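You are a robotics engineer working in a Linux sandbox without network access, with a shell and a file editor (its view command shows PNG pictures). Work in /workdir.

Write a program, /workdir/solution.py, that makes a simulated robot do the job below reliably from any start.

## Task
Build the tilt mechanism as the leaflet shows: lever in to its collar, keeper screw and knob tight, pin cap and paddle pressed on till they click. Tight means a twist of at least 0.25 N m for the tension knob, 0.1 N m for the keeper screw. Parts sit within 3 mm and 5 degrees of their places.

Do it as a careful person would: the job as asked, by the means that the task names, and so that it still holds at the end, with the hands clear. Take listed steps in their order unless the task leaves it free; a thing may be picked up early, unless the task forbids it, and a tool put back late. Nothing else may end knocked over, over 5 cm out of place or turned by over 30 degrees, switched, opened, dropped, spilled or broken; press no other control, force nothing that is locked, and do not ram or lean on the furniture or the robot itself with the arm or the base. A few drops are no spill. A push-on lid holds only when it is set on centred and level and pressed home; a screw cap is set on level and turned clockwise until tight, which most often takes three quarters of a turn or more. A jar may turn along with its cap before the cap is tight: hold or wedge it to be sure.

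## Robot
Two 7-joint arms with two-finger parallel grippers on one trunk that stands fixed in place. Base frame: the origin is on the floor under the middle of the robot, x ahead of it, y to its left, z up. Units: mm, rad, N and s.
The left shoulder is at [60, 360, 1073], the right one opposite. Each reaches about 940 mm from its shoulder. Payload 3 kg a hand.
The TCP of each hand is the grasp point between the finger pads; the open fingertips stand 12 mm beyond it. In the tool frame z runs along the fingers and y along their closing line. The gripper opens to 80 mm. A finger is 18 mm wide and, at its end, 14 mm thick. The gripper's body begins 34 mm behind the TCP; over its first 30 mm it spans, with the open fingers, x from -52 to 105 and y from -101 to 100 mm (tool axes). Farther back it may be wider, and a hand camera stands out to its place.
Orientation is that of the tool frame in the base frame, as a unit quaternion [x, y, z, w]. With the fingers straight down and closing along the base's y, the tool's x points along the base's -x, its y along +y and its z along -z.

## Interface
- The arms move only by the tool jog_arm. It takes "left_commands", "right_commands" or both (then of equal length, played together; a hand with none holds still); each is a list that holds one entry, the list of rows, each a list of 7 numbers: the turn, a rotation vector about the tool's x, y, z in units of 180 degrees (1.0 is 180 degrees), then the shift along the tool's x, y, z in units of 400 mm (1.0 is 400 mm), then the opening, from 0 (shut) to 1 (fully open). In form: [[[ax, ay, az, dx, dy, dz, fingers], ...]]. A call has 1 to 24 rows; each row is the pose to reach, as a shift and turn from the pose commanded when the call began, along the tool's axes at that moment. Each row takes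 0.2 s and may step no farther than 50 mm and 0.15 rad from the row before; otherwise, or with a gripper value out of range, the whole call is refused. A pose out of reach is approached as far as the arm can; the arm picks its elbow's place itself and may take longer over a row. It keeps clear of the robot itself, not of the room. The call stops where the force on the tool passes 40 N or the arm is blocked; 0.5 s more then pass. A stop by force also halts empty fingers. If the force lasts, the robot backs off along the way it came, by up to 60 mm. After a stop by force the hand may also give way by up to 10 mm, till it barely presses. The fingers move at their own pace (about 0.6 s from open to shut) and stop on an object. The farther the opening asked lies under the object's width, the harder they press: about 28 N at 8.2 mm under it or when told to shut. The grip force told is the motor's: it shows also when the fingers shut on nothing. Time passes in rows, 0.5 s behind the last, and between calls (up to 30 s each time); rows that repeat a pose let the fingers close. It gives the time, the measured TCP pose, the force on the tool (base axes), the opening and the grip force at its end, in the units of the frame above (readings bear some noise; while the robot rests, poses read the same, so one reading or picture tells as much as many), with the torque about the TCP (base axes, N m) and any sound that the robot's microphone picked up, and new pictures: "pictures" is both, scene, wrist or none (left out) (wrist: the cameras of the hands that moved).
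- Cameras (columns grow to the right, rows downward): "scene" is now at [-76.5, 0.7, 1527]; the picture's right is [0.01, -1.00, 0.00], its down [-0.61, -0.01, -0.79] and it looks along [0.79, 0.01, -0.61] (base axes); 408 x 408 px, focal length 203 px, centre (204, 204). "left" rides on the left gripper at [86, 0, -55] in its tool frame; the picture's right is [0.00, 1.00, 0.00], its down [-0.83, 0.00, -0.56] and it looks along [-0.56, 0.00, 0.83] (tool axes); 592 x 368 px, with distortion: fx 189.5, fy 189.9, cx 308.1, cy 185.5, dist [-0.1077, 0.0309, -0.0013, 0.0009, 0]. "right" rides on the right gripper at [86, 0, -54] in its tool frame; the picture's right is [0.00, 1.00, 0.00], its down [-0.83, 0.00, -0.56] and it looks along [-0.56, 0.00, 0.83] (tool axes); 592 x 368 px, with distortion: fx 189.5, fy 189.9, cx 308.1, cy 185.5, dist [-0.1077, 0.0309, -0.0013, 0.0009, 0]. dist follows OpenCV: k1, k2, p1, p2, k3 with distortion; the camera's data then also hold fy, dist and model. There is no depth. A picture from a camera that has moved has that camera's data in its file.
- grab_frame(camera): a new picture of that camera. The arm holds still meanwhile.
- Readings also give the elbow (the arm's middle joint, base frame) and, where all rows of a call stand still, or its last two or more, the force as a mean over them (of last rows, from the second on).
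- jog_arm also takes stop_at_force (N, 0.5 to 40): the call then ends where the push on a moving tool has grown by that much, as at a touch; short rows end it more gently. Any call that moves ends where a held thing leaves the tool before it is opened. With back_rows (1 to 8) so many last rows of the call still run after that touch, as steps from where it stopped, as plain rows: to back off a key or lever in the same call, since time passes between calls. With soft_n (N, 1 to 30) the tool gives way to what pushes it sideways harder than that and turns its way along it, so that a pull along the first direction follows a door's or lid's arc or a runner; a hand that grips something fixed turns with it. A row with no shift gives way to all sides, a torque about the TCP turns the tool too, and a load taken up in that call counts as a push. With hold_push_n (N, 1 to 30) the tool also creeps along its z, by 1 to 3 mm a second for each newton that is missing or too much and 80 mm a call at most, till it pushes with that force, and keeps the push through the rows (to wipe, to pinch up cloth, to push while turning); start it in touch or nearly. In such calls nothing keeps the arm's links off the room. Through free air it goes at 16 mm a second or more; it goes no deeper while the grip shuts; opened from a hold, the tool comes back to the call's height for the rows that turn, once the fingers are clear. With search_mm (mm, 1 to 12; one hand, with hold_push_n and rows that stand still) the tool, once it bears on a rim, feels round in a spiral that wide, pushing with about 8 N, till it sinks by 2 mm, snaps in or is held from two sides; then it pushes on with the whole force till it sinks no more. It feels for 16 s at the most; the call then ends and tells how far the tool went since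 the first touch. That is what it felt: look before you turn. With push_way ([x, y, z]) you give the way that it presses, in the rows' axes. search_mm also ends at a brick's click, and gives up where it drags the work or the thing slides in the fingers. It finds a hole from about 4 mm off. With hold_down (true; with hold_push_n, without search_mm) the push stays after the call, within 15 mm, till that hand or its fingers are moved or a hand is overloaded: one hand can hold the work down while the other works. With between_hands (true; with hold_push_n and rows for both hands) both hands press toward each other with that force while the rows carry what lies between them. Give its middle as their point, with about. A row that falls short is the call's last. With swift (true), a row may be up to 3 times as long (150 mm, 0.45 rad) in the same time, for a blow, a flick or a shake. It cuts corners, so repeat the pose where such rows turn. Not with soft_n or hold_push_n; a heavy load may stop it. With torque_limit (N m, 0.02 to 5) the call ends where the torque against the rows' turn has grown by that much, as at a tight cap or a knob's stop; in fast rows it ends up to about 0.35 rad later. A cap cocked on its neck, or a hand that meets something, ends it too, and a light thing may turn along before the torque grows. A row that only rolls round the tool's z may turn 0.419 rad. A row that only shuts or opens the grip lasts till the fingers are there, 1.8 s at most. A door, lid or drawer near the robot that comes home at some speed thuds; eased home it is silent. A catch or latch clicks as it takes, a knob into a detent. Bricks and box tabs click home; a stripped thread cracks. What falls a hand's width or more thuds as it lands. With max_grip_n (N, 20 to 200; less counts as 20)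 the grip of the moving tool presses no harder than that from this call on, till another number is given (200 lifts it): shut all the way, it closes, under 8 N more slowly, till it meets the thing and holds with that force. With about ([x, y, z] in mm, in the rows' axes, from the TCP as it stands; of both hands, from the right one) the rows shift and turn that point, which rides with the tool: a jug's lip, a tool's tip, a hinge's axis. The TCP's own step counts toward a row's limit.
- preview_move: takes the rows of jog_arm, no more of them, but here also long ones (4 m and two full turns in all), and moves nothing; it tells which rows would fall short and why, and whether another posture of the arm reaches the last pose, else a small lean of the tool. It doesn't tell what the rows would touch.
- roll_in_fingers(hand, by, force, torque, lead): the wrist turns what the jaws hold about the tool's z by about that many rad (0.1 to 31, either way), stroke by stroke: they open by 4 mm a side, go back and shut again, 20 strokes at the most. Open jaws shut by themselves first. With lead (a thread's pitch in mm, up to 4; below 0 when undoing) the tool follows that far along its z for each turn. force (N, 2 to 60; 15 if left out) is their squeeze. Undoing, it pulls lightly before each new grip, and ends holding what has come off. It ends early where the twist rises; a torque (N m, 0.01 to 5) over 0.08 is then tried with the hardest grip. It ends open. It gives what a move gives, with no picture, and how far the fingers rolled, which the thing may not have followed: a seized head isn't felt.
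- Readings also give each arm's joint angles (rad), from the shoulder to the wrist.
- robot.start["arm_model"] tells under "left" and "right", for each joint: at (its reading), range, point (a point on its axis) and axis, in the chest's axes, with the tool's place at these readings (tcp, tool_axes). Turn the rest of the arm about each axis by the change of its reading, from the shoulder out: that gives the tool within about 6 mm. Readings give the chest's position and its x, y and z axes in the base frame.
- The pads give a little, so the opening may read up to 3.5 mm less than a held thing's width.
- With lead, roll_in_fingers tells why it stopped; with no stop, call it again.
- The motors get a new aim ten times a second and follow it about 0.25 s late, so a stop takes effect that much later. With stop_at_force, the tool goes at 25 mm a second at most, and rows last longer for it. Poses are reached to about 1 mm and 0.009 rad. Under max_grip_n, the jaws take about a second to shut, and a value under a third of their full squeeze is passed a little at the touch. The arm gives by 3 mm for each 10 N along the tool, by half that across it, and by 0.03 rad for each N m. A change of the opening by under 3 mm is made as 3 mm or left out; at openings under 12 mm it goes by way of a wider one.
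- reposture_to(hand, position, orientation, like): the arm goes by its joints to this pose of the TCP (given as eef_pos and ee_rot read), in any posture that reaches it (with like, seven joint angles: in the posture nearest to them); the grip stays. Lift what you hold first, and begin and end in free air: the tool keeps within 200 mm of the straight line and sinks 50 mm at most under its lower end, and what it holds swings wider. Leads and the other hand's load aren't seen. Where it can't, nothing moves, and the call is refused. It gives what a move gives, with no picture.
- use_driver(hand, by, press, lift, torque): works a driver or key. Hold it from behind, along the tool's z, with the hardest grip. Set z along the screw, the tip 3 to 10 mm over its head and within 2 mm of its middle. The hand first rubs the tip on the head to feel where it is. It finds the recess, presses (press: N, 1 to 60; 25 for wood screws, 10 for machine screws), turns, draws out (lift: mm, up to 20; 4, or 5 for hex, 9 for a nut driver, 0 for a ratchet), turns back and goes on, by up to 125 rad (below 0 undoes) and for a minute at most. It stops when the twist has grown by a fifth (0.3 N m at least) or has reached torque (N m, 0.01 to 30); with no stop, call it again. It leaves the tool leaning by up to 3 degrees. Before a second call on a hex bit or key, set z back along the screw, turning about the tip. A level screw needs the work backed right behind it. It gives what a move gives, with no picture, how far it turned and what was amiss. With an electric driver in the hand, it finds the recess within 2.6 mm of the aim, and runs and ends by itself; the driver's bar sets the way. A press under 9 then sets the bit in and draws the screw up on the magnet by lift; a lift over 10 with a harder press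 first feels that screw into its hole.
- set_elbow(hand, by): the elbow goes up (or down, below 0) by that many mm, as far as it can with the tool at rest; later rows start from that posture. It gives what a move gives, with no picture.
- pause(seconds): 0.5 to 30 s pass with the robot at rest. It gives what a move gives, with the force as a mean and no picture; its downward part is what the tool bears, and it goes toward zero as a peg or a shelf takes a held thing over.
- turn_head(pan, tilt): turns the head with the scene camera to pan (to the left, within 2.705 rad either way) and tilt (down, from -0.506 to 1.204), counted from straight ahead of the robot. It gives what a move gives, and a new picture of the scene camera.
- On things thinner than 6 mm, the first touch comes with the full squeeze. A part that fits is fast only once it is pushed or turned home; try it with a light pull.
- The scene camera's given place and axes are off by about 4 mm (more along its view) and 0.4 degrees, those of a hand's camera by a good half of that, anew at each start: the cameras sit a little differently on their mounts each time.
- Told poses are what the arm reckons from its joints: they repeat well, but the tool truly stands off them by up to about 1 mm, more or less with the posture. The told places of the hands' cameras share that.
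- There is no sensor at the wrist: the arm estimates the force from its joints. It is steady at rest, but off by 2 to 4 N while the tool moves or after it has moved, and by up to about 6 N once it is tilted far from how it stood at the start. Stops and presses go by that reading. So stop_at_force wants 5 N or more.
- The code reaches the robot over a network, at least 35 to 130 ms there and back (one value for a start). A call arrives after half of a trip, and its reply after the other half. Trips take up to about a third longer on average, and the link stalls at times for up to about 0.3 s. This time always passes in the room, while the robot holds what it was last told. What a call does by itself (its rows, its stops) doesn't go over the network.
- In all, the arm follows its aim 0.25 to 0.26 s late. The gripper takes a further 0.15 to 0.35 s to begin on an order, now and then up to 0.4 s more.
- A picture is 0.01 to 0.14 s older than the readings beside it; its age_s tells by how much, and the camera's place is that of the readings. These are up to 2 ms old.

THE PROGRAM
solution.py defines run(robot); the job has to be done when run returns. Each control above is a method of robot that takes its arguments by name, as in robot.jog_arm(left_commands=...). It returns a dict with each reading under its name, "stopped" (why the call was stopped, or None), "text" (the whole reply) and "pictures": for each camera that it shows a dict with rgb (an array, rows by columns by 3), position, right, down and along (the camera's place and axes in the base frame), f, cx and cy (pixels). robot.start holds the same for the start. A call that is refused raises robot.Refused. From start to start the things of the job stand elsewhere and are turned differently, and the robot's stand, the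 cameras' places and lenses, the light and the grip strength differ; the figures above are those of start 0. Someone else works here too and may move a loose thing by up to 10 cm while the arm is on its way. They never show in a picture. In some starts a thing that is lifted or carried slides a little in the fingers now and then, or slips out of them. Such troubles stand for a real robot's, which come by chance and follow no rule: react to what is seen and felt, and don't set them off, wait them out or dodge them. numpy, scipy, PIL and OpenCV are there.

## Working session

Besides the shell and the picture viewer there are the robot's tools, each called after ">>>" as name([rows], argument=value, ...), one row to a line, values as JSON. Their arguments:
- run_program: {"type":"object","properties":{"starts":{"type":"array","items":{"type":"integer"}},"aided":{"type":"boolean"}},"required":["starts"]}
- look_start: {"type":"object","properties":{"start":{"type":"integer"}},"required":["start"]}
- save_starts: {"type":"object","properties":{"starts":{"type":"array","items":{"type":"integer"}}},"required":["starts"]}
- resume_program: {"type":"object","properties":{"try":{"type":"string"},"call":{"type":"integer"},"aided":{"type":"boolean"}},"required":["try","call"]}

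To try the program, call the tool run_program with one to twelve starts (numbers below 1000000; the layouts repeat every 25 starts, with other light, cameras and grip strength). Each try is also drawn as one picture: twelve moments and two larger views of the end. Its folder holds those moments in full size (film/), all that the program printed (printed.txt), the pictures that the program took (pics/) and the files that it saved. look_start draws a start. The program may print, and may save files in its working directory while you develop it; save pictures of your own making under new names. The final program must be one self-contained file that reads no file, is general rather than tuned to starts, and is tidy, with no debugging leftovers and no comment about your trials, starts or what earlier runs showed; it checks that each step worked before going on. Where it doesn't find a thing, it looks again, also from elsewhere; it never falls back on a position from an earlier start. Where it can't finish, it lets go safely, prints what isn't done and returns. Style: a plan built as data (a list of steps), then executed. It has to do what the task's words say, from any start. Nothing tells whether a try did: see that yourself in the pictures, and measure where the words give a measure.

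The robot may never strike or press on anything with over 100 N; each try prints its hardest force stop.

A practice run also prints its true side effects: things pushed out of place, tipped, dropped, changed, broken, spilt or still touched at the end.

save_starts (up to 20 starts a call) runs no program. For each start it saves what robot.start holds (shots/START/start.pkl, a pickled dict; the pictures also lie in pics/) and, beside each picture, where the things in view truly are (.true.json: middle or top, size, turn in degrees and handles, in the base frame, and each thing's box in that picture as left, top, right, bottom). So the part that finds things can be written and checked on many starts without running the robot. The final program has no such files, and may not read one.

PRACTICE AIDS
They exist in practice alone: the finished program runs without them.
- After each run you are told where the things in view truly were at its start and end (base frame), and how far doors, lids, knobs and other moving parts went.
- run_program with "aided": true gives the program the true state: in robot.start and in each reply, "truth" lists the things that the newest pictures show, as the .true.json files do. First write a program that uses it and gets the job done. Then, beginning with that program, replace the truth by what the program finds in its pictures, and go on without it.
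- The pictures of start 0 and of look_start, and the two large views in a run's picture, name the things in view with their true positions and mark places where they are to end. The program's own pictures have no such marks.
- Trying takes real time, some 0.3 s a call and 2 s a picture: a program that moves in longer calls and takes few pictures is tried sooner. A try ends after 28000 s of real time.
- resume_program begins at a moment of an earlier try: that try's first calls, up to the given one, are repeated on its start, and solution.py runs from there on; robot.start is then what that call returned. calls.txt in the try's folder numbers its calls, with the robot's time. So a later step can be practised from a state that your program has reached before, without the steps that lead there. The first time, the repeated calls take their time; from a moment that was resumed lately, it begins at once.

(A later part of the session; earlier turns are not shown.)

```bash
cd /workdir; cat dev/ev.sh dev/lg.sh dev/pp.py; cat dev/logx.py
```

```text
#!/bin/sh
# ev.sh RUN PATTERN [width] : main events from the first line that matches
grep -a "TROUBLE\|CONFIRM\|PICK\|FIT refit\|DROPPED\|INSERTED\|SEAT \|LOAD\|EXAM\|SEARCH" /workdir/runs/$1/log.txt | sed -n "/$2/,\$p" | sed 's/: stopped in row.*held thing.*measured one/ LOST/; s/-0\.0,/0,/g; s/0\.0,/0,/g; s/, /,/g; s/  */ /g; s/ cpu.*//' | cut -c1-${3:-150}
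#!/bin/sh
# lg.sh RUN [from call] [to call] : compact log
awk -v a=${2:-0} -v b=${3:-99999} '$1>=a && $1<=b' /workdir/runs/$1/log.txt | sed 's/ q \[[^]]*\]//; s/jog_ //; s/{left: /{/; s/{right: /{/; s/the force on the tool changed by as much as was asked; the commanded pose now lies on the row.s line, as far along as the tool got/TOUCH/; s/stopped in row/row/; s/ (left hand)//; s/ (right hand)//; s/-0\.0,/0,/g; s/0\.0,/0,/g; s/, /,/g; s/  */ /g' | awk '{n=split($NF,p,">"); if(n>3){$NF=p[n-2]">"p[n-1]">"p[n]} print}' | cut -c1-${W:-230}
"""montage of a plain run's pictures: python3 dev/pp.py RUN from to [cols] [scale]"""
import sys,glob,numpy as np,cv2
R=sys.argv[1]; a,b=int(sys.argv[2]),int(sys.argv[3]); cols=int(sys.argv[4]) if len(sys.argv)>4 else 3; sc=float(sys.argv[5]) if len(sys.argv)>5 else .75
fs=sorted([f for f in glob.glob(f'/workdir/runs/{R}/pics/*.png') if 'scene' not in f and a<=int(f.split('/')[-1].split('_')[0])<=b],key=lambda f:int(f.split('/')[-1].split('_')[0]))[:cols*4]
ims=[]
for f in fs:
    im=cv2.resize(cv2.imread(f)[::-1,::-1][50:],None,fx=sc,fy=sc,interpolation=cv2.INTER_AREA); cv2.putText(im,f.split('/')[-1][:-4],(3,14),0,.5,(0,255,255),1); ims.append(im)
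while len(ims)%cols: ims.append(0*ims[0])
cv2.imwrite('/tmp/o.png',np.vstack([np.hstack(ims[i:i+cols]) for i in range(0,len(ims),cols)]))


# ================================================================ DEV LOGGER (not part of the final program)
import pickle, os, json, time, traceback, sys
_NAMES={'mechanism plate':'plate','rubber stop':'stop','rocker housing':'housing','pivot pin':'pin','tension spring':'spring','spring sleeve':'sleeve','spring washer':'washer','height lever':'lever','lever keeper':'keeper','short gas lift':'gas lift','pin cap':'cap','tension knob':'knob','height paddle':'paddle','cross screwdriver':'screwdriver','keeper screw':'screw'}
class _D: calls=0; pics=0; clock=0; truth={}; fresh=set(); f=None; bench=None; shots=[]; step=0
def _log(*a):
    if _D.f is None: _D.f=open('log.txt','a',buffering=1)
    _D.f.write('%4d %6.1f '%(_D.calls,_D.clock)+' '.join(str(x) for x in a)+'\n')
def _r(v,n=1): return np.round(np.asarray(v,float),n).tolist()
def _where(): return '>'.join(f.name for f in traceback.extract_stack()[:-2] if not f.name.startswith(('_','<')) and f.name not in('run','attempt','call','rows','line','main','wrapper'))[-70:]
def _err(name,pose):
    t=_D.truth.get(name)
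    if t is None: return 'notruth'
    e=apply(pose,SHAPES[name].middle)-np.array(t['centre'])
    s='err%s'%_r(e)
    if name in('plate','housing','keeper'): s+=' dyaw %.1f'%((heading(pose)-t['yaw']-(-90 if name=='keeper' else 90)+180)%360-180)
    return s+(' tilt %.0f'%t.get('tilt',0))+('' if name in _D.fresh else ' STALE')
def _rel(name):
    t,p=_D.truth.get(name),_D.truth.get('plate')
    if not t or not p: return ''
    P=shift(p['centre'][0],p['centre'][1],749)@turn(Z,p['yaw']+90)
    return 'true-in-plate %s want %s'%(_r(apply(inv(P),t['centre'])),_r(apply(SEATS[name],SHAPES[name].middle)) if name in SEATS else '')
_call=Hand.call
def _call2(self,control,**a):
    try: reply=_call(self,control,**a)
    finally: _D.calls+=1
    _D.clock=reply.get('clock',0)
    opts={k:(len(v[0]) if k.endswith('commands') else v) for k,v in a.items()}
    extra=[l for l in reply['text'].splitlines() if l.startswith('heard')] if control=='jog_arm' else [l for l in reply['text'].splitlines() if not l.startswith(('left_','right_','chest','head ','clock'))]
    _log(self.name[0],control[:4],str(opts).replace('_commands','').replace("'",'').replace('stop_at_force','saf'),'p',_r(self.pose[:3,3]),'z',_r(self.pose[:3,2],2),'F',_r(self.force),*(['M %.2f'%self.moment[2]] if 'hold_push_n' in a else []),'op %.1f'%self.opening,
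         'q',_r(self.joints,1),'STOP:'+str(reply['stopped']) if reply['stopped'] else '',extra or '',_where())
    return reply
Hand.call=_call2
_track=Hand.track
def _track2(self,poses,stopped):
    _track(self,poses,stopped)
    if apart(poses[0],poses[-1])>.01:
        with open('track.txt','a') as f: f.write(json.dumps([_D.calls,self.name,bool(stopped),self.held,_r((poses[-1]-poses[-2])[:3,3],2),_r((self.pose-poses[-1])[:3,3],2),_r(rotvec(self.pose@inv(poses[-1])),2),_r(self.force),_r(self.doubt,2),round(apart(poses[0],poses[-1]),1)])+'\n')
Hand.track=_track2
def _look(self):
    reply=self.robot.grab_frame(camera=self.name); _D.calls+=1; _D.pics+=1; _D.clock=reply.get('clock',_D.clock)
    _D.fresh=set()
    for x in reply.get('truth') or []:
        n=_NAMES.get(x['name'],x['name']); _D.truth[n]=x; _D.fresh.add(n)
    pic=reply['pictures'][self.name]; self.pose=camera_pose(pic)@inv(self.lens); shot=Shot(pic,self); shot.no=_D.calls; B=_D.bench
    os.makedirs('shots',exist_ok=True)
    pickle.dump(dict(pic={**pic,'rgb':cv2.imencode('.png',np.asarray(pic['rgb'],np.uint8))[1]},hand=self.name,truth=dict(_D.truth),fresh=_D.fresh,state=_state(B)),open('shots/%04d.pkl'%_D.calls,'wb'))
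    _log(self.name[0],'LOOK',_where())
    return shot
Hand.look=_look
def _state(B):
    return dict(poses=dict(B.poses),mounted=dict(B.mounted),missing=dict(B.missing),watcher=B.watcher and B.watcher.name,homes=dict(B.homes),screw_tight=B.screw_tight,calls=_D.calls,step=_D.step,truth=dict(_D.truth),
        hands=[dict(mount=h.mount,wood=h.wood,held=h.held,grip=h.grip and dict(vars(h.grip)),sounds=list(h.sounds),barred=list(h.barred),aim=h.aim,asked=h.asked,doubt=h.doubt.copy(),move=h.move and (dict(vars(h.move.grip)),h.move.source),lens=h.lens,pose=h.pose,joints=h.joints,opening=h.opening) for h in B.hands])
_fit=fit
def fit(shape,pose,shots,slack,*a,**k):
    f=_fit(shape,pose,shots,slack,*a,**k); who=sys._getframe(1).f_code.co_name
    if who not in('examine','<listcomp>','find_board','loosen'):
        n=next(n for n,s in SHAPES.items() if s is shape)
        _log('  FIT',who,n,'shots',[getattr(s,'no',0) for s in shots],'sup %.2f n %d'%(f.support,f.count),'moved',_r(apply(f.pose,shape.middle)-apply(pose,shape.middle)),'turned',_r(rotvec(f.pose@inv(pose))),_err(n,f.pose))
    return f
_exam=Evidence.examine
def _exam2(self,name,pose):
    f=_exam(self,name,pose)
    if sys._getframe(1).f_code.co_name=='confirm': _log('  EXAM',name,'sup %.2f n %d'%(f.support,f.count),_err(name,f.pose))
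    return f
Evidence.examine=_exam2
_search=Evidence.search
def _search2(self,name,*a,**k):
    t=time.process_time(); fits=_search(self,name,*a,**k)
    _log('  SEARCH',name,' | '.join('%.2f %s'%(f.support,_err(name,f.pose)) for f in distinct(name,fits)[:3]),'cpu %.1f'%(time.process_time()-t))
    return fits
Evidence.search=_search2
_confirm=confirm
def confirm(B,name,pose):
    ok=_confirm(B,name,pose); _log('  CONFIRM',name,ok,_err(name,B.poses[name]) if ok else '', 'z',_r(B.poses[name][:3,2],2) if ok else ''); return ok
_pick=pick
def pick(B,m):
    _log('  PICK',m.name,m.hand.name,'grip',PARTS[m.name].grips.index(m.grip) if m.grip in PARTS[m.name].grips else 'S','w %.0f'%m.grip.width,'lean %.0f'%angle((m.source@m.grip.pose)[:3,2],-Z),'cost %.1f'%m.cost,'to',_r(m.target.pose[:3,3])); return _pick(B,m)
_seat=check_seat
def check_seat(B,h,name):
    try: return _seat(B,h,name)
    finally: _log('  SEAT',name,name in B.mounted,_rel(name))
_insert=insert
def insert(B,h,spin):
    name=h.held
    try: return _insert(B,h,spin)
    finally: _log('  INSERTED',name,name in B.mounted,'in seat frame',_r((inv(B.seat(name))@h.pose@inv(h.grip.pose))[:3,3]))
_seated=seated
def seated(B,name,shots):
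    p=_seated(B,name,shots); _log('  SEATED',name,p is not None,[s.no for s in shots],_rel(name)); return p
_stroke=stroke
def stroke(B,h,nudge):
    r=_stroke(B,h,nudge); t=_D.truth.get('screw',{'centre':'','yaw':''})
    _log('  STROKE height %.1f'%r[0],r[1],'stray',_r(r[2][:2]),'screw',t['centre'],t['yaw'],'op %.1f'%h.opening); return r
_ftip=find_tip
def find_tip(shot,length):
    t=_ftip(shot,length); _log('  TIP',None if t is None else _r(t),'op %.1f'%shot.opening); return t
_load=check_load
def check_load(B,h,shot):
    before=B.pose(h.held); _load(B,h,shot); _log('  LOAD',h.held,'moved',_r((B.pose(h.held)-before)[:3,3]),_err(h.held,B.pose(h.held)))
_cal=calibrate
def calibrate(h,*a):
    p=_cal(h,*a); _log('  MOUNT',h.name,_r(h.mount,2),'' if p is None else _err('plate',p)); return p
_tinit=Trouble.__init__
def _tinit2(self,*a): _tinit(self,*a); _log('TROUBLE',*a,_where())
Trouble.__init__=_tinit2
_carry=attempt
def attempt(B,action,*a):
    _D.bench=B; k=next((i for i,p in enumerate(PLAN) if p[1] is action and p[2:]==a),-1)
    _log('==== STEP',k,action.__name__,*(a if k>=0 else ()),'cpu %.0f'%time.process_time())
    if k>=0:
        _D.step=k
        if not os.path.exists('state%02d.pkl'%k): pickle.dump(_state(B),open('state%02d.pkl'%k,'wb'))
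    if _D.step>_CFG.get('until',99): raise SystemExit
    return _carry(B,action,*a)
_CFG=json.load(open('/workdir/tmp/cfg.json')) if os.path.exists('/workdir/tmp/cfg.json') else {}
_binit=Bench.__init__
def _binit2(B,robot):
    if 'state' in _CFG:
        first=pickle.load(open(_CFG['start'],'rb'))
        for k in('arm_model','pictures'): robot.start[k]=first[k]
    else: pickle.dump({k:robot.start[k] for k in robot.start},open('start.pkl','wb'))
    _binit(B,robot); _D.bench=B
    for x in robot.start.get('truth') or []: _D.truth[_NAMES.get(x['name'],x['name'])]=x
    if 'state' in _CFG:
        s=pickle.load(open(_CFG['state'],'rb')); _D.calls=s['calls']; _D.truth=s['truth']
        B.poses,B.mounted,B.missing,B.homes=s["poses"],s["mounted"],s.get("missing",{}),s.get("homes",{}); B.screw_tight=s.get("screw_tight",False); B.watcher=s['watcher'] and getattr(B,s['watcher'])
        for h,d in zip(B.hands,s['hands']):
            for k in('mount','wood','held','sounds','barred','aim','asked','lens','doubt'): setattr(h,k,d[k])
            h.move=d['move'] and Move(0,h,h.held,Grip(**d['move'][0]),d['move'][1],None)
            h.grip=d['grip'] and Grip(**d['grip'])
Bench.__init__=_binit2
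_run=run
def run(robot):
    global print
    real=print
    if 'choices' in _CFG:
        r=robot.start; pic=next(iter(r['pictures'].values()))
        _CFG.update(min(_CFG['choices'],key=lambda c:min(norm(np.array(a)-(r.get(h+'_eef_pos') or [0,0,0])) for a,h in zip(c['at'],('left','right'))) if 'left_eef_pos' not in r else norm(np.array(c['at'][0])-r['left_eef_pos'])+norm(np.array(c['at'][1])-r['right_eef_pos'])))
    def print(*a):
        _log('PRINT',*a)
        if not any(str(a[0])==p[0] for p in PLAN): real(str(_D.step),*a)
    if 'state' in _CFG:
        k=pickle.load(open(_CFG['state'],'rb'))['step']
        PLAN[:k]=[('skip',lambda b:None)]*k
    try: _run(robot)
    except SystemExit: real('until')
    except Exception:
        _log('CRASH',traceback.format_exc()); real('CRASH',traceback.format_exc()[-400:])
    _log('END cpu %.0f'%time.process_time())
```

```bash
cd /workdir; cat src/e_bench.py src/f_sight.py
```

```text
# ---------------------------------------------------------------- the bench: where things are, and the ways between them

class Bench:
    """What is known of the table, and motions that keep clear of it."""

    def __init__(self, robot):
        self.hands = self.left, self.right = Hand(robot, "left"), Hand(robot, "right")
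        self.left.other, self.right.other = self.right, self.left
        self.poses = {}  # the board and the loose things
        self.mounted = {}  # the parts on the plate, in its frame
        self.missing = {}  # where parts that are being looked for were last; the hands still keep clear of there
        self.rivals = {}  # other places at which the survey saw something like a part
        self.vain = {name: [] for name in PARTS}  # the points at which a part seemed to be but was not to be had
        self.watcher = None  # the hand that last measured the plate
        self.homes = {}  # where things lay before they were first taken
        self.screw_tight = False

    @property
    def board(self):
        return self.poses["board"]

    def hand_for(self, name):
        if name == DRIVER and name in self.poses and self.middle(name)[1] > self.board[1, 3] + 60:
            return self.left
        return getattr(self, PARTS[name].hand)

    def pose(self, name):
        for hand in self.hands:
            if hand.held == name:
                return hand.pose @ inv(hand.grip.pose)
        return self.poses["plate"] @ self.mounted[name] if name in self.mounted else self.poses[name]

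    def middle(self, name):
        return apply(self.pose(name), SHAPES[name].middle)

    def seat(self, name):
        if name == "paddle":
            return self.pose("lever") @ inv(SEATS["lever"]) @ SEATS[name]
        return self.poses["plate"] @ SEATS[name]

    def things(self, *but):
        names = [*self.poses, *self.mounted, *(hand.held for hand in self.hands if hand.held)]
        return [(SHAPES[name], self.pose(name)) for name in names if name not in but]

    def points(self, *but):
        ghosts = [(SHAPES[name], pose) for name, pose in self.missing.items()]
        return np.vstack([apply(pose, shape.cloud) for shape, pose in self.things(*but) + ghosts])

    def cloud(self, hand, *but):
        """Points on everything that the hand must not meet."""
        other = hand.other
        arm = other.arm.links(other.joints[None])[0][:, None] + 75 * unit(np.indices((3, 3, 3)).reshape(3, -1).T - 1)
        return np.vstack([self.points(hand.held, *but), apply(other.pose, other.shape().cloud), arm.reshape(-1, 3)])

    def headroom(self, shape, pose):
        corners = apply(pose, shape.corners)
        return (corners[:, 2] - floor(self.board, corners, 1.5)).min()

    def room(self, hand, tool, cloud):
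        """The room around a hand and its load."""
        bodies = [(hand.shape(), tool)] + ([(SHAPES[hand.held], tool @ inv(hand.grip.pose))] if hand.held else [])
        return min(min(gap(*body, cloud), self.headroom(*body)) for body in bodies)

    def rate(self, hand, ways, opening, cloud, costs=0, tight=1.0):
        """The index and the cost of the best of several ways, each a list of poses of the tool."""
        shape, best, least = hand.shape(min(opening, 80)), None, np.inf
        costs = np.zeros(len(ways)) + costs
        open_ways = [i for i, way in enumerate(ways) if all(self.headroom(shape, tool) > 0.3 for tool in way)]
        if not open_ways:
            return best, least
        strain, joints = hand.arm.strain([ways[i][end] for end in (0, -1) for i in open_ways])
        costs = costs[open_ways] + strain.reshape(2, -1).max(0)
        costs += [3 * sum(map(hand.failures, ways[i])) for i in open_ways]
        links = hand.arm.links(joints[:len(open_ways)])
        for k in np.argsort(costs):
            if costs[k] - 0.3 >= least:
                break
            over = links[k][links[k][:, 0] > 460]
            if (over[:, 2] < BOARD + 75).any() or norm(cloud[::3, None] - links[k][-3:]).min() < 75:
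                continue
            gaps = []
            for tool in ways[open_ways[k]]:
                gaps.append(gap(shape, tool, cloud))
                if gaps[-1] < tight:
                    break
            cost = costs[k] + 4 / (min(gaps) + 1) - 0.01 * np.mean(gaps) if min(gaps) >= tight else np.inf
            if cost < least:
                best, least = open_ways[k], cost
        return best, least

    def path(self, hand, start, goal, joints, cloud):
        """Rows that rise as far as is needed to pass over things, and the last joints; None if there is no way."""
        ends = [(pose[:3, 3], self.room(hand, pose, cloud) - 1.5) for pose in (start, goal)]
        wanted = lambda pose: min(20, *(room + 0.1 * norm(pose[:3, 3] - end) for end, room in ends))
        needed = lambda pose: min(6, *(room + 0.03 * norm(pose[:3, 3] - end) - 1 for end, room in ends))
        raised = lambda pose, z: shift(0, 0, max(z - pose[2, 3], 0)) @ pose
        least = min(start[2, 3], goal[2, 3])
        if not hand.held and norm(goal[:2, 3] - start[:2, 3]) > 60:
            least = max(least, OVERHEAD + 15)
        best, most = None, -np.inf
        for back, z in itertools.product((0, 60), least + np.arange(0, 330, 22)):
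            away, near = start @ shift(0, 0, -back), goal @ shift(0, 0, -back)
            across, last = hand.sweep(raised(away, z), raised(near, z), joints)
            if last is None:
                continue
            poses = hand.route([away, raised(away, z)], 20, start=start) + across + hand.route([near, goal], 20, start=across[-1])
            spare = np.inf
            for pose in poses:
                room = self.room(hand, pose, cloud)
                spare = min(spare, room - wanted(pose)) if room >= needed(pose) else -np.inf
                if spare <= most + 1:
                    break
            else:
                best, most = (poses, last), spare
            if most >= -1:
                break
        return best

    def follow(self, hand, poses, cloud):
        """Runs through rows: quickly in the open, and slowly and by feel where they near something."""
        low = lambda pose: apply(pose, hand.shape().corners)[:, 2].min() < OVERHEAD
        rooms = [self.room(hand, pose, cloud) for pose in [hand.aim, *poses]]
        close = [min(before, after) < 18 or (low(b) and b[2, 3] < a[2, 3] - 1)
                 for before, after, a, b in zip(rooms, rooms[1:], [hand.aim, *poses], poses)]
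        for careful, run in itertools.groupby(zip(close, poses), key=lambda pair: pair[0]):
            rows = [pose for _, pose in run]
            reply = hand.rows(rows, **({"stop_at_force": min(11 + 0.7 * norm(hand.force), 26)} if careful else {}))
            if reply["stopped"] or hand.short_of(rows[-1]):
                hand.barred.append(poses[-1])
                raise Trouble(f"the {hand.name} hand did not get through: {reply['stopped'] or 'out of reach'}")

    def journey(self, hand, goal, cloud):
        """The rows to the goal, if need be by way of a step aside or of an easy posture."""
        direct = self.path(hand, hand.aim, goal, hand.joints, cloud)
        if direct:
            return direct[0]
        easy = [shift(620, self.board[1, 3] + 260 * hand.side, 1000) @ turn(Z, roll) @ DOWN for roll in (0, 90, -90)]
        for via in [shift(step) @ hand.aim for step in (-100 * X, 100 * Z)] + easy:
            first = self.path(hand, hand.aim, via, hand.joints, cloud)
            second = first and self.path(hand, via, goal, first[1], cloud)
            if second:
                return first[0] + second[0]
        hand.barred.append(goal)
        raise Trouble(f"the {hand.name} hand has no free way")

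    def travel(self, hand, goal, opening=None):
        """Goes to the goal and ends there with the given opening."""
        if hand.drift > 1.3 and not hand.held:
            self.park(hand)
        opening, cloud = hand.asked if opening is None else opening, self.cloud(hand)
        hand.fingers(min(hand.asked, opening))
        self.follow(hand, self.journey(hand, goal, cloud), cloud)
        hand.fingers(opening)

    def park(self, hand):
        """Takes a hand out of the way; one that holds the screwdriver stays over the table."""
        goal = shift(720, self.board[1, 3] + 400 * hand.side, 1030) @ DOWN if hand.held else parked(hand)
        if hand.held in (None, DRIVER) and hand.miss(goal) > 20:
            cloud = self.cloud(hand)
            self.follow(hand, self.journey(hand, goal, cloud), cloud)
        if hand.drift > 0.45 and not hand.held:
            hand.reposture(goal)

    def unwind(self, hand):
        """Gets an arm out of a posture from which it finds no way: straight up, then by its joints to where it parks."""
        height = self.points(hand.held, "surroundings")[:, 2].max() + 170
        hand.feel(shift(0, 0, max(height - hand.aim[2, 3], 0)) @ hand.aim, force=12, step=5)
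        if hand.pose[2, 3] > height - 30:
            hand.reposture(shift(250 * bool(hand.held), 0, max(height - parked(hand)[2, 3], 0)) @ parked(hand))


OVERHEAD = BOARD + 86  # no loose thing reaches above this


def parked(hand):
    return shift(470, 420 * hand.side, 1040) @ DOWN


def gap(shape, pose, cloud):
    """The room between a shape and the cloud, up to 40 mm."""
    near = apply(inv(pose), cloud)
    near = near[((near > shape.corners.min(0) - 40) & (near < shape.corners.max(0) + 40)).all(1)]
    return min(shape.distance(near).min(), 40) if len(near) else 40


# ---------------------------------------------------------------- looking

def view(bench, hand, points, distance, earlier=(), *unhidden, steep=False):
    """A picture of the points from a free side on which little hides them, and on which no earlier one was taken."""
    bench.park(hand.other)
    target, points = (points.min(0) + points.max(0)) / 2, points[::len(points) // 40 + 1]
    blockers = [(shape, inv(pose)) for shape, pose in bench.things(*unhidden)]
    _, extents, axes = np.linalg.svd(points - points.mean(0))
    across = np.eye(3) - np.outer(axes[0], axes[0]) * (extents[0] > 3 * extents[1])  # a rod has to be seen from around it
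    tools, costs = [], []
    for azimuth, tilt, farther in itertools.product(range(-120, 121, 20), (0, -11, -22, 12), (1, 1.17, 1.35)):
        tool = turn(Z, azimuth) @ turn(Y, tilt) @ DOWN
        camera = tool @ hand.lens
        eye = target - unit(camera[:3, 2] - 0.45 * steep * camera[:3, 1]) * distance * farther
        hidden = np.any([shape.hides(apply(back, points), apply(back, eye), 0) for shape, back in blockers], 0)
        repeats = sum(ramp(angle(across @ camera[:3, 2], across @ shot.camera[:3, 2]), 35, 15) for shot in earlier)
        tools.append(shift(eye - camera[:3, 3]) @ tool)
        costs.append(8 * hidden.mean() + 5 * repeats + abs(tilt) / 30 + 3 * (farther - 1) + apart(tools[-1], hand.aim) / 200)
    best, _ = bench.rate(hand, [[tool] for tool in tools], 80, bench.cloud(hand), costs, 15)
    if best is None:
        raise Trouble(f"the {hand.name} hand has no place to look from")
    bench.travel(hand, tools[best], 80)
    return hand.look()


def views(bench, hand, name, pose, count, earlier=()):
    """Pictures of a part from several sides; the loose screw shows best from close above."""
    shots, steep = list(earlier), name == "screw" and name not in bench.mounted
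    distance = 105 if steep else 125 + 0.45 * SHAPES[name].size.max()
    for _ in range(count):
        shots.append(view(bench, hand, apply(pose, SHAPES[name].cloud), distance, shots, name, steep=steep))
    return shots


def looker(bench, name, point):
    """The hand to look at a point with: the part's own, unless the point lies well on the other side."""
    hand = bench.hand_for(name)
    return hand if (point[1] - bench.board[1, 3]) * hand.side > -120 else hand.other


def levelled(bench, name, pose):
    """The pose set flat on the board or the table, if it is nearly so."""
    axis, middle = pose[:3, 2], apply(pose, SHAPES[name].middle)
    for slope, _ in PARTS[name].rests:
        level = unit(axis * (1, 1, 0) + 1e-6 * X) * np.cos(np.radians(slope)) + Z * np.sin(np.radians(slope))
        flat = about(pose, middle, swing(axis, level))
        for height in (BOARD, TABLE):
            if angle(axis, level) < 6 and abs(grounded(name, flat, height) - flat)[2, 3] < 2.5:
                return grounded(name, flat, height)
    return pose


def either_way(name, pose):
    return [pose, pose @ shift(0, 0, SHAPES[name].size[2]) @ turn(X, 180)]


def collar_end(shots, pose):
    """The loose lever's pose, turned round if its shiny collar breaks the dark rod at the other end."""
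    def contrast(end):
        tones = np.array([shot.sample(shot.tone, shot.project(apply(end, along(*range(63, 89))) + 5 * Z)) for shot in shots])
        return np.abs(tones[:, 7:-7] - (tones[:, :-14] + tones[:, 14:]) / 2).max(1).sum()

    return max(either_way("lever", pose), key=contrast)


def open_end(bench, shots, pose):
    """The loose cap's pose, turned over if its hole shows at the other end."""
    ends = either_way("cap", pose)
    facing = lambda shot, i: unit(ends[i][:3, 3] - shot.camera[:3, 3]) @ ends[i][:3, 2]
    while True:
        shot, i = max(itertools.product(shots, (0, 1)), key=lambda pair: facing(*pair))
        if facing(shot, i) > 0.45 or len(shots) > 4:
            return ends[i if find_ring(shot, ends[i], 6, 2)[0] > 0.3 else 1 - i]
        shots = views(bench, shot.hand, "cap", pose, 1, shots)


def confirm(bench, name, pose):
    """Looks closely at where a loose part is thought to be, and notes its pose if it is there."""
    middle = apply(pose, SHAPES[name].middle)
    hand = looker(bench, name, middle)
    shots = views(bench, hand, name, pose, 3 if name == "screw" else 2)
    evidence = Evidence(shots, bench.board, bench.things(name))
    fits = [evidence.examine(name, pose)]
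    if fits[0].support < 0.4:
        fits = distinct(name, fits + evidence.search(name, middle, 20 + 0.6 * SHAPES[name].size.max()))[:2]
        if fits[0].support > 0.08 and name not in ("screw", "plate"):  # one more view decides
            fits = evidence.improve(name, fits)
            shots = views(bench, hand, name, fits[0].pose, 1, shots)
            evidence = Evidence(shots, bench.board, bench.things(name))
            fits = evidence.improve(name, [evidence.examine(name, found.pose) for found in fits[:3]])
    found = fits[0]
    if found.support > 0.21:
        pose = open_end(bench, shots, found.pose) if name == "cap" else found.pose
        bench.poses[name] = levelled(bench, name, collar_end(shots, pose) if name == "lever" else pose)
        bench.missing.pop(name, None)
        bench.rivals.pop(name, None)
    return name in bench.poses


def likely_poses(bench, name):
    """Yields where a missing part may be: where it was last seen, then around there, then all over the table."""
    last = bench.missing.get(name)
    if last is not None:
        yield from [last, *bench.rivals.get(name, ())]
    start = apply(bench.board, (0, 400 * bench.hand_for(name).side, 0)) if last is None else apply(last, SHAPES[name].middle)
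    centres = sorted(apply(bench.board, list(itertools.product((-120, 70), range(-450, 631, 180), [0]))), key=lambda c: norm(c - start))
    patch = np.array(list(itertools.product((-60, 0, 60), (-60, 0, 60), [5])))
    for centre in [start * (1, 1, 0) + BOARD * Z] + centres:
        shots = []
        for _ in range(2):
            shots.append(view(bench, looker(bench, name, centre), centre + patch, 200, shots))
        fits = Evidence(shots, bench.board, bench.things()).search(name, centre, 120 + SHAPES[name].size.max() / 2)
        yield from (found.pose for found in distinct(name, fits)[:2] if found.support > 0.2)


def locate(bench, name):
    """Makes sure where a loose part lies; a place that has twice been tried in vain comes last."""
    if name in bench.poses:
        bench.missing[name] = bench.poses.pop(name)
    doubtful = []
    for pose in likely_poses(bench, name):
        if sum(norm(apply(pose, SHAPES[name].middle) - point) < 40 for point in bench.vain[name]) > 1:
            doubtful.append(pose)
        elif confirm(bench, name, pose):
            return
    bench.vain[name] = []
    if not (doubtful and confirm(bench, name, doubtful[0])):
        raise Trouble(f"the {name} is not to be found")


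def distinct(name, fits):
    """The fits that are not at the place of a better one, best first."""
    fits = ranked(fits)
    middles = [apply(found.pose, SHAPES[name].middle) for found in fits]
    return [found for i, found in enumerate(fits) if all(norm(middles[i] - other) > 20 for other in middles[:i])]


def fit_plate(bench, pose, shots, slack, reaches):
    """Fits the plate, with what is on it, near the pose."""
    blockers = bench.things("plate", *bench.mounted) + [(SHAPES[name], pose @ seat) for name, seat in bench.mounted.items()]
    found = fit(SHAPES["plate"], pose, shots, (slack, slack, 1, 0, 0, slack / 2), reaches, blockers, pose)
    found.pose = grounded("plate", found.pose, BOARD)
    return found


def sight_plate(bench, hand, shots=()):
    """Measures the plate anew; if it is not where it was, looks for it around there."""
    plate = bench.poses["plate"]
    shots = list(shots) or views(bench, hand, "plate", plate, 1)
    found = fit_plate(bench, plate, shots, 2, (4, 3, 2, 1.5))
    if found.support < 0.3:
        shots = views(bench, hand, "plate", plate, 2, shots)
        evidence = Evidence(shots, bench.board, bench.things("plate", *bench.mounted))
        poses = [plate] + [found.pose for found in evidence.search("plate", plate[:3, 3], 260)]
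        found = max((fit_plate(bench, pose, shots, 6, (8, 6, 4, 3, 2, 1.5)) for pose in poses), key=lambda f: f.support)
        if found.support < 0.22:
            raise Trouble("the plate is not to be found")
    bench.poses["plate"], bench.watcher = found.pose, hand


def check_load(bench, hand, shot):
    """Measures how the part lies in the fingers."""
    name = hand.held
    pose, blockers = bench.pose(name), bench.things(name)
    if name == "screw":  # the lower it hangs, the nearer to the camera its head shows
        contrast, centre = find_ring(shot, pose @ shift(0, 0, 14.6), 3.6, 5.2)
        nearer = centre @ unit(apply(inv(pose), shot.camera[:3, 3]) * (1, 1, 0))
        pose = pose @ shift(0, 0, -np.clip(nearer, 0, 2.5) * (contrast > 0 and not hand.grip.rough))
    elif name == DRIVER:
        pose = fit(SHAPES[name], pose, [shot], (1, 0.3, 1.5, 0.3, 0.3, 0.1), (6, 4, 3, 2, 1.5), blockers, hand.pose).pose
    else:  # it may have slid down between the pads; too little of the cap shows to tell
        down = unit(hand.pose[:3, 1] * hand.pose[2, 1] - Z)
        fits = [fit(SHAPES[name], shift(slid * down) @ pose, [shot], (1, 0.1, 0.5, 0.2, 0.4, 0.2), blockers=blockers, axes=hand.pose)
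                for slid in ((0,) if name == "cap" else (0, 3, 6, 9))]
        merits = [max(fits[0].support, 0.19), *(found.support * share for found, share in zip(fits[1:], (0.86, 0.76, 0.68)))]
        pose = fits[np.argmax(merits)].pose
    hand.grip = replace(hand.grip, pose=inv(pose) @ hand.pose)


def seated(bench, name, shots):
    """The pose of a part if the shots show it where it was put on the plate, else None."""
    put = bench.pose(name)
    if name == "screw":  # it shows best by filling the dark hole in the keeper
        hole = bench.poses["plate"] @ shift(*SCREW_HOLE, 59.5)
        return put if max(find_ring(shot, hole, 5.5, 1.8)[0] for shot in shots) < 0.55 else None
    found = fit(SHAPES[name], put, shots, (2, 2, 2, 2, 2, 2), (5, 4, 3, 2, 1.5), bench.things(name))
    off = (apply(inv(put) @ found.pose, SHAPES[name].middle) - SHAPES[name].middle) / (3.5, 3.5, 6 if name == "cap" else 3.5)
    return found.pose if found.support > PARTS[name].plain and norm(off) < 1 and angle(found.pose[:3, 2], put[:3, 2]) < 9 else None


def check_seat(bench, hand, name):
    """Looks whether a part is where it was put on the plate, and returns its pose there; if not, it counts as loose."""
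    shots = []
    for count in (1 + (name == "cap"), 1, 1):  # from one side, a cap that has fallen right down looks seated
        shots = views(bench, hand, name, bench.pose(name), count, shots)
        sight_plate(bench, hand, shots)
        pose = seated(bench, name, shots)
        if pose is not None:
            return inv(bench.poses["plate"]) @ pose
    bench.poses[name] = bench.pose(name)
    del bench.mounted[name]
    raise Trouble(f"the {name} is not in its seat")


def survey(bench):
    """Looks over the table with both hands, and finds the board and the parts."""
    shots = []
    for hand, places in ((bench.left, ((630, 170), (740, 200), (750, 440), (630, 460))),
                         (bench.right, ((630, -70), (740, -100), (750, -340), (630, -360)))):
        hand.fingers(80)
        own = [hand.look()]
        for x, y in places:
            hand.line(shift(x, y, 925) @ turn(Y, 12 * (x > 700)) @ DOWN)
            own.append(hand.look())
        hand.line(parked(hand))
        find_pads(hand, own[:3])
        calibrate(hand, own)
        shots += own
    board = find_board(shots)
    if board.support < 0.15:
        raise Trouble("the parts board is not to be found")
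    bench.poses = {"board": board.pose, "surroundings": board.pose}
    ground = apply(board.pose, list(itertools.product(range(-160, 161, 10), range(-430, 431, 10), [0])))
    for hand in bench.hands:
        colours = [shot.sample(shot.smooth, shot.project(ground[shot.sees(ground)])) for shot in shots if shot.hand is hand]
        hand.wood = np.median(np.vstack(colours), 0)
    for least, name in itertools.product((0.33, 0.15), PARTS):
        if name not in bench.poses:
            found, *others = distinct(name, Evidence(shots, bench.board, bench.things()).search(name, bench.board[:3, 3], 999))
            if found.support > least:
                bench.poses[name] = levelled(bench, name, found.pose)
                bench.rivals[name] = [other.pose for other in others[:3] if other.support > 0.75 * found.support]
    for name in PARTS:
        if name not in bench.poses:
            with suppress(Trouble):  # it may yet show when its neighbours are gone
                locate(bench, name)


def calibrate_cameras(bench):
    for hand in bench.hands[::-1]:
        shots = views(bench, hand, "plate", bench.poses["plate"], 4)
        sight_plate(bench, hand, shots)
        bench.poses["plate"] = grounded("plate", calibrate(hand, shots, bench.poses["plate"]), BOARD)
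```

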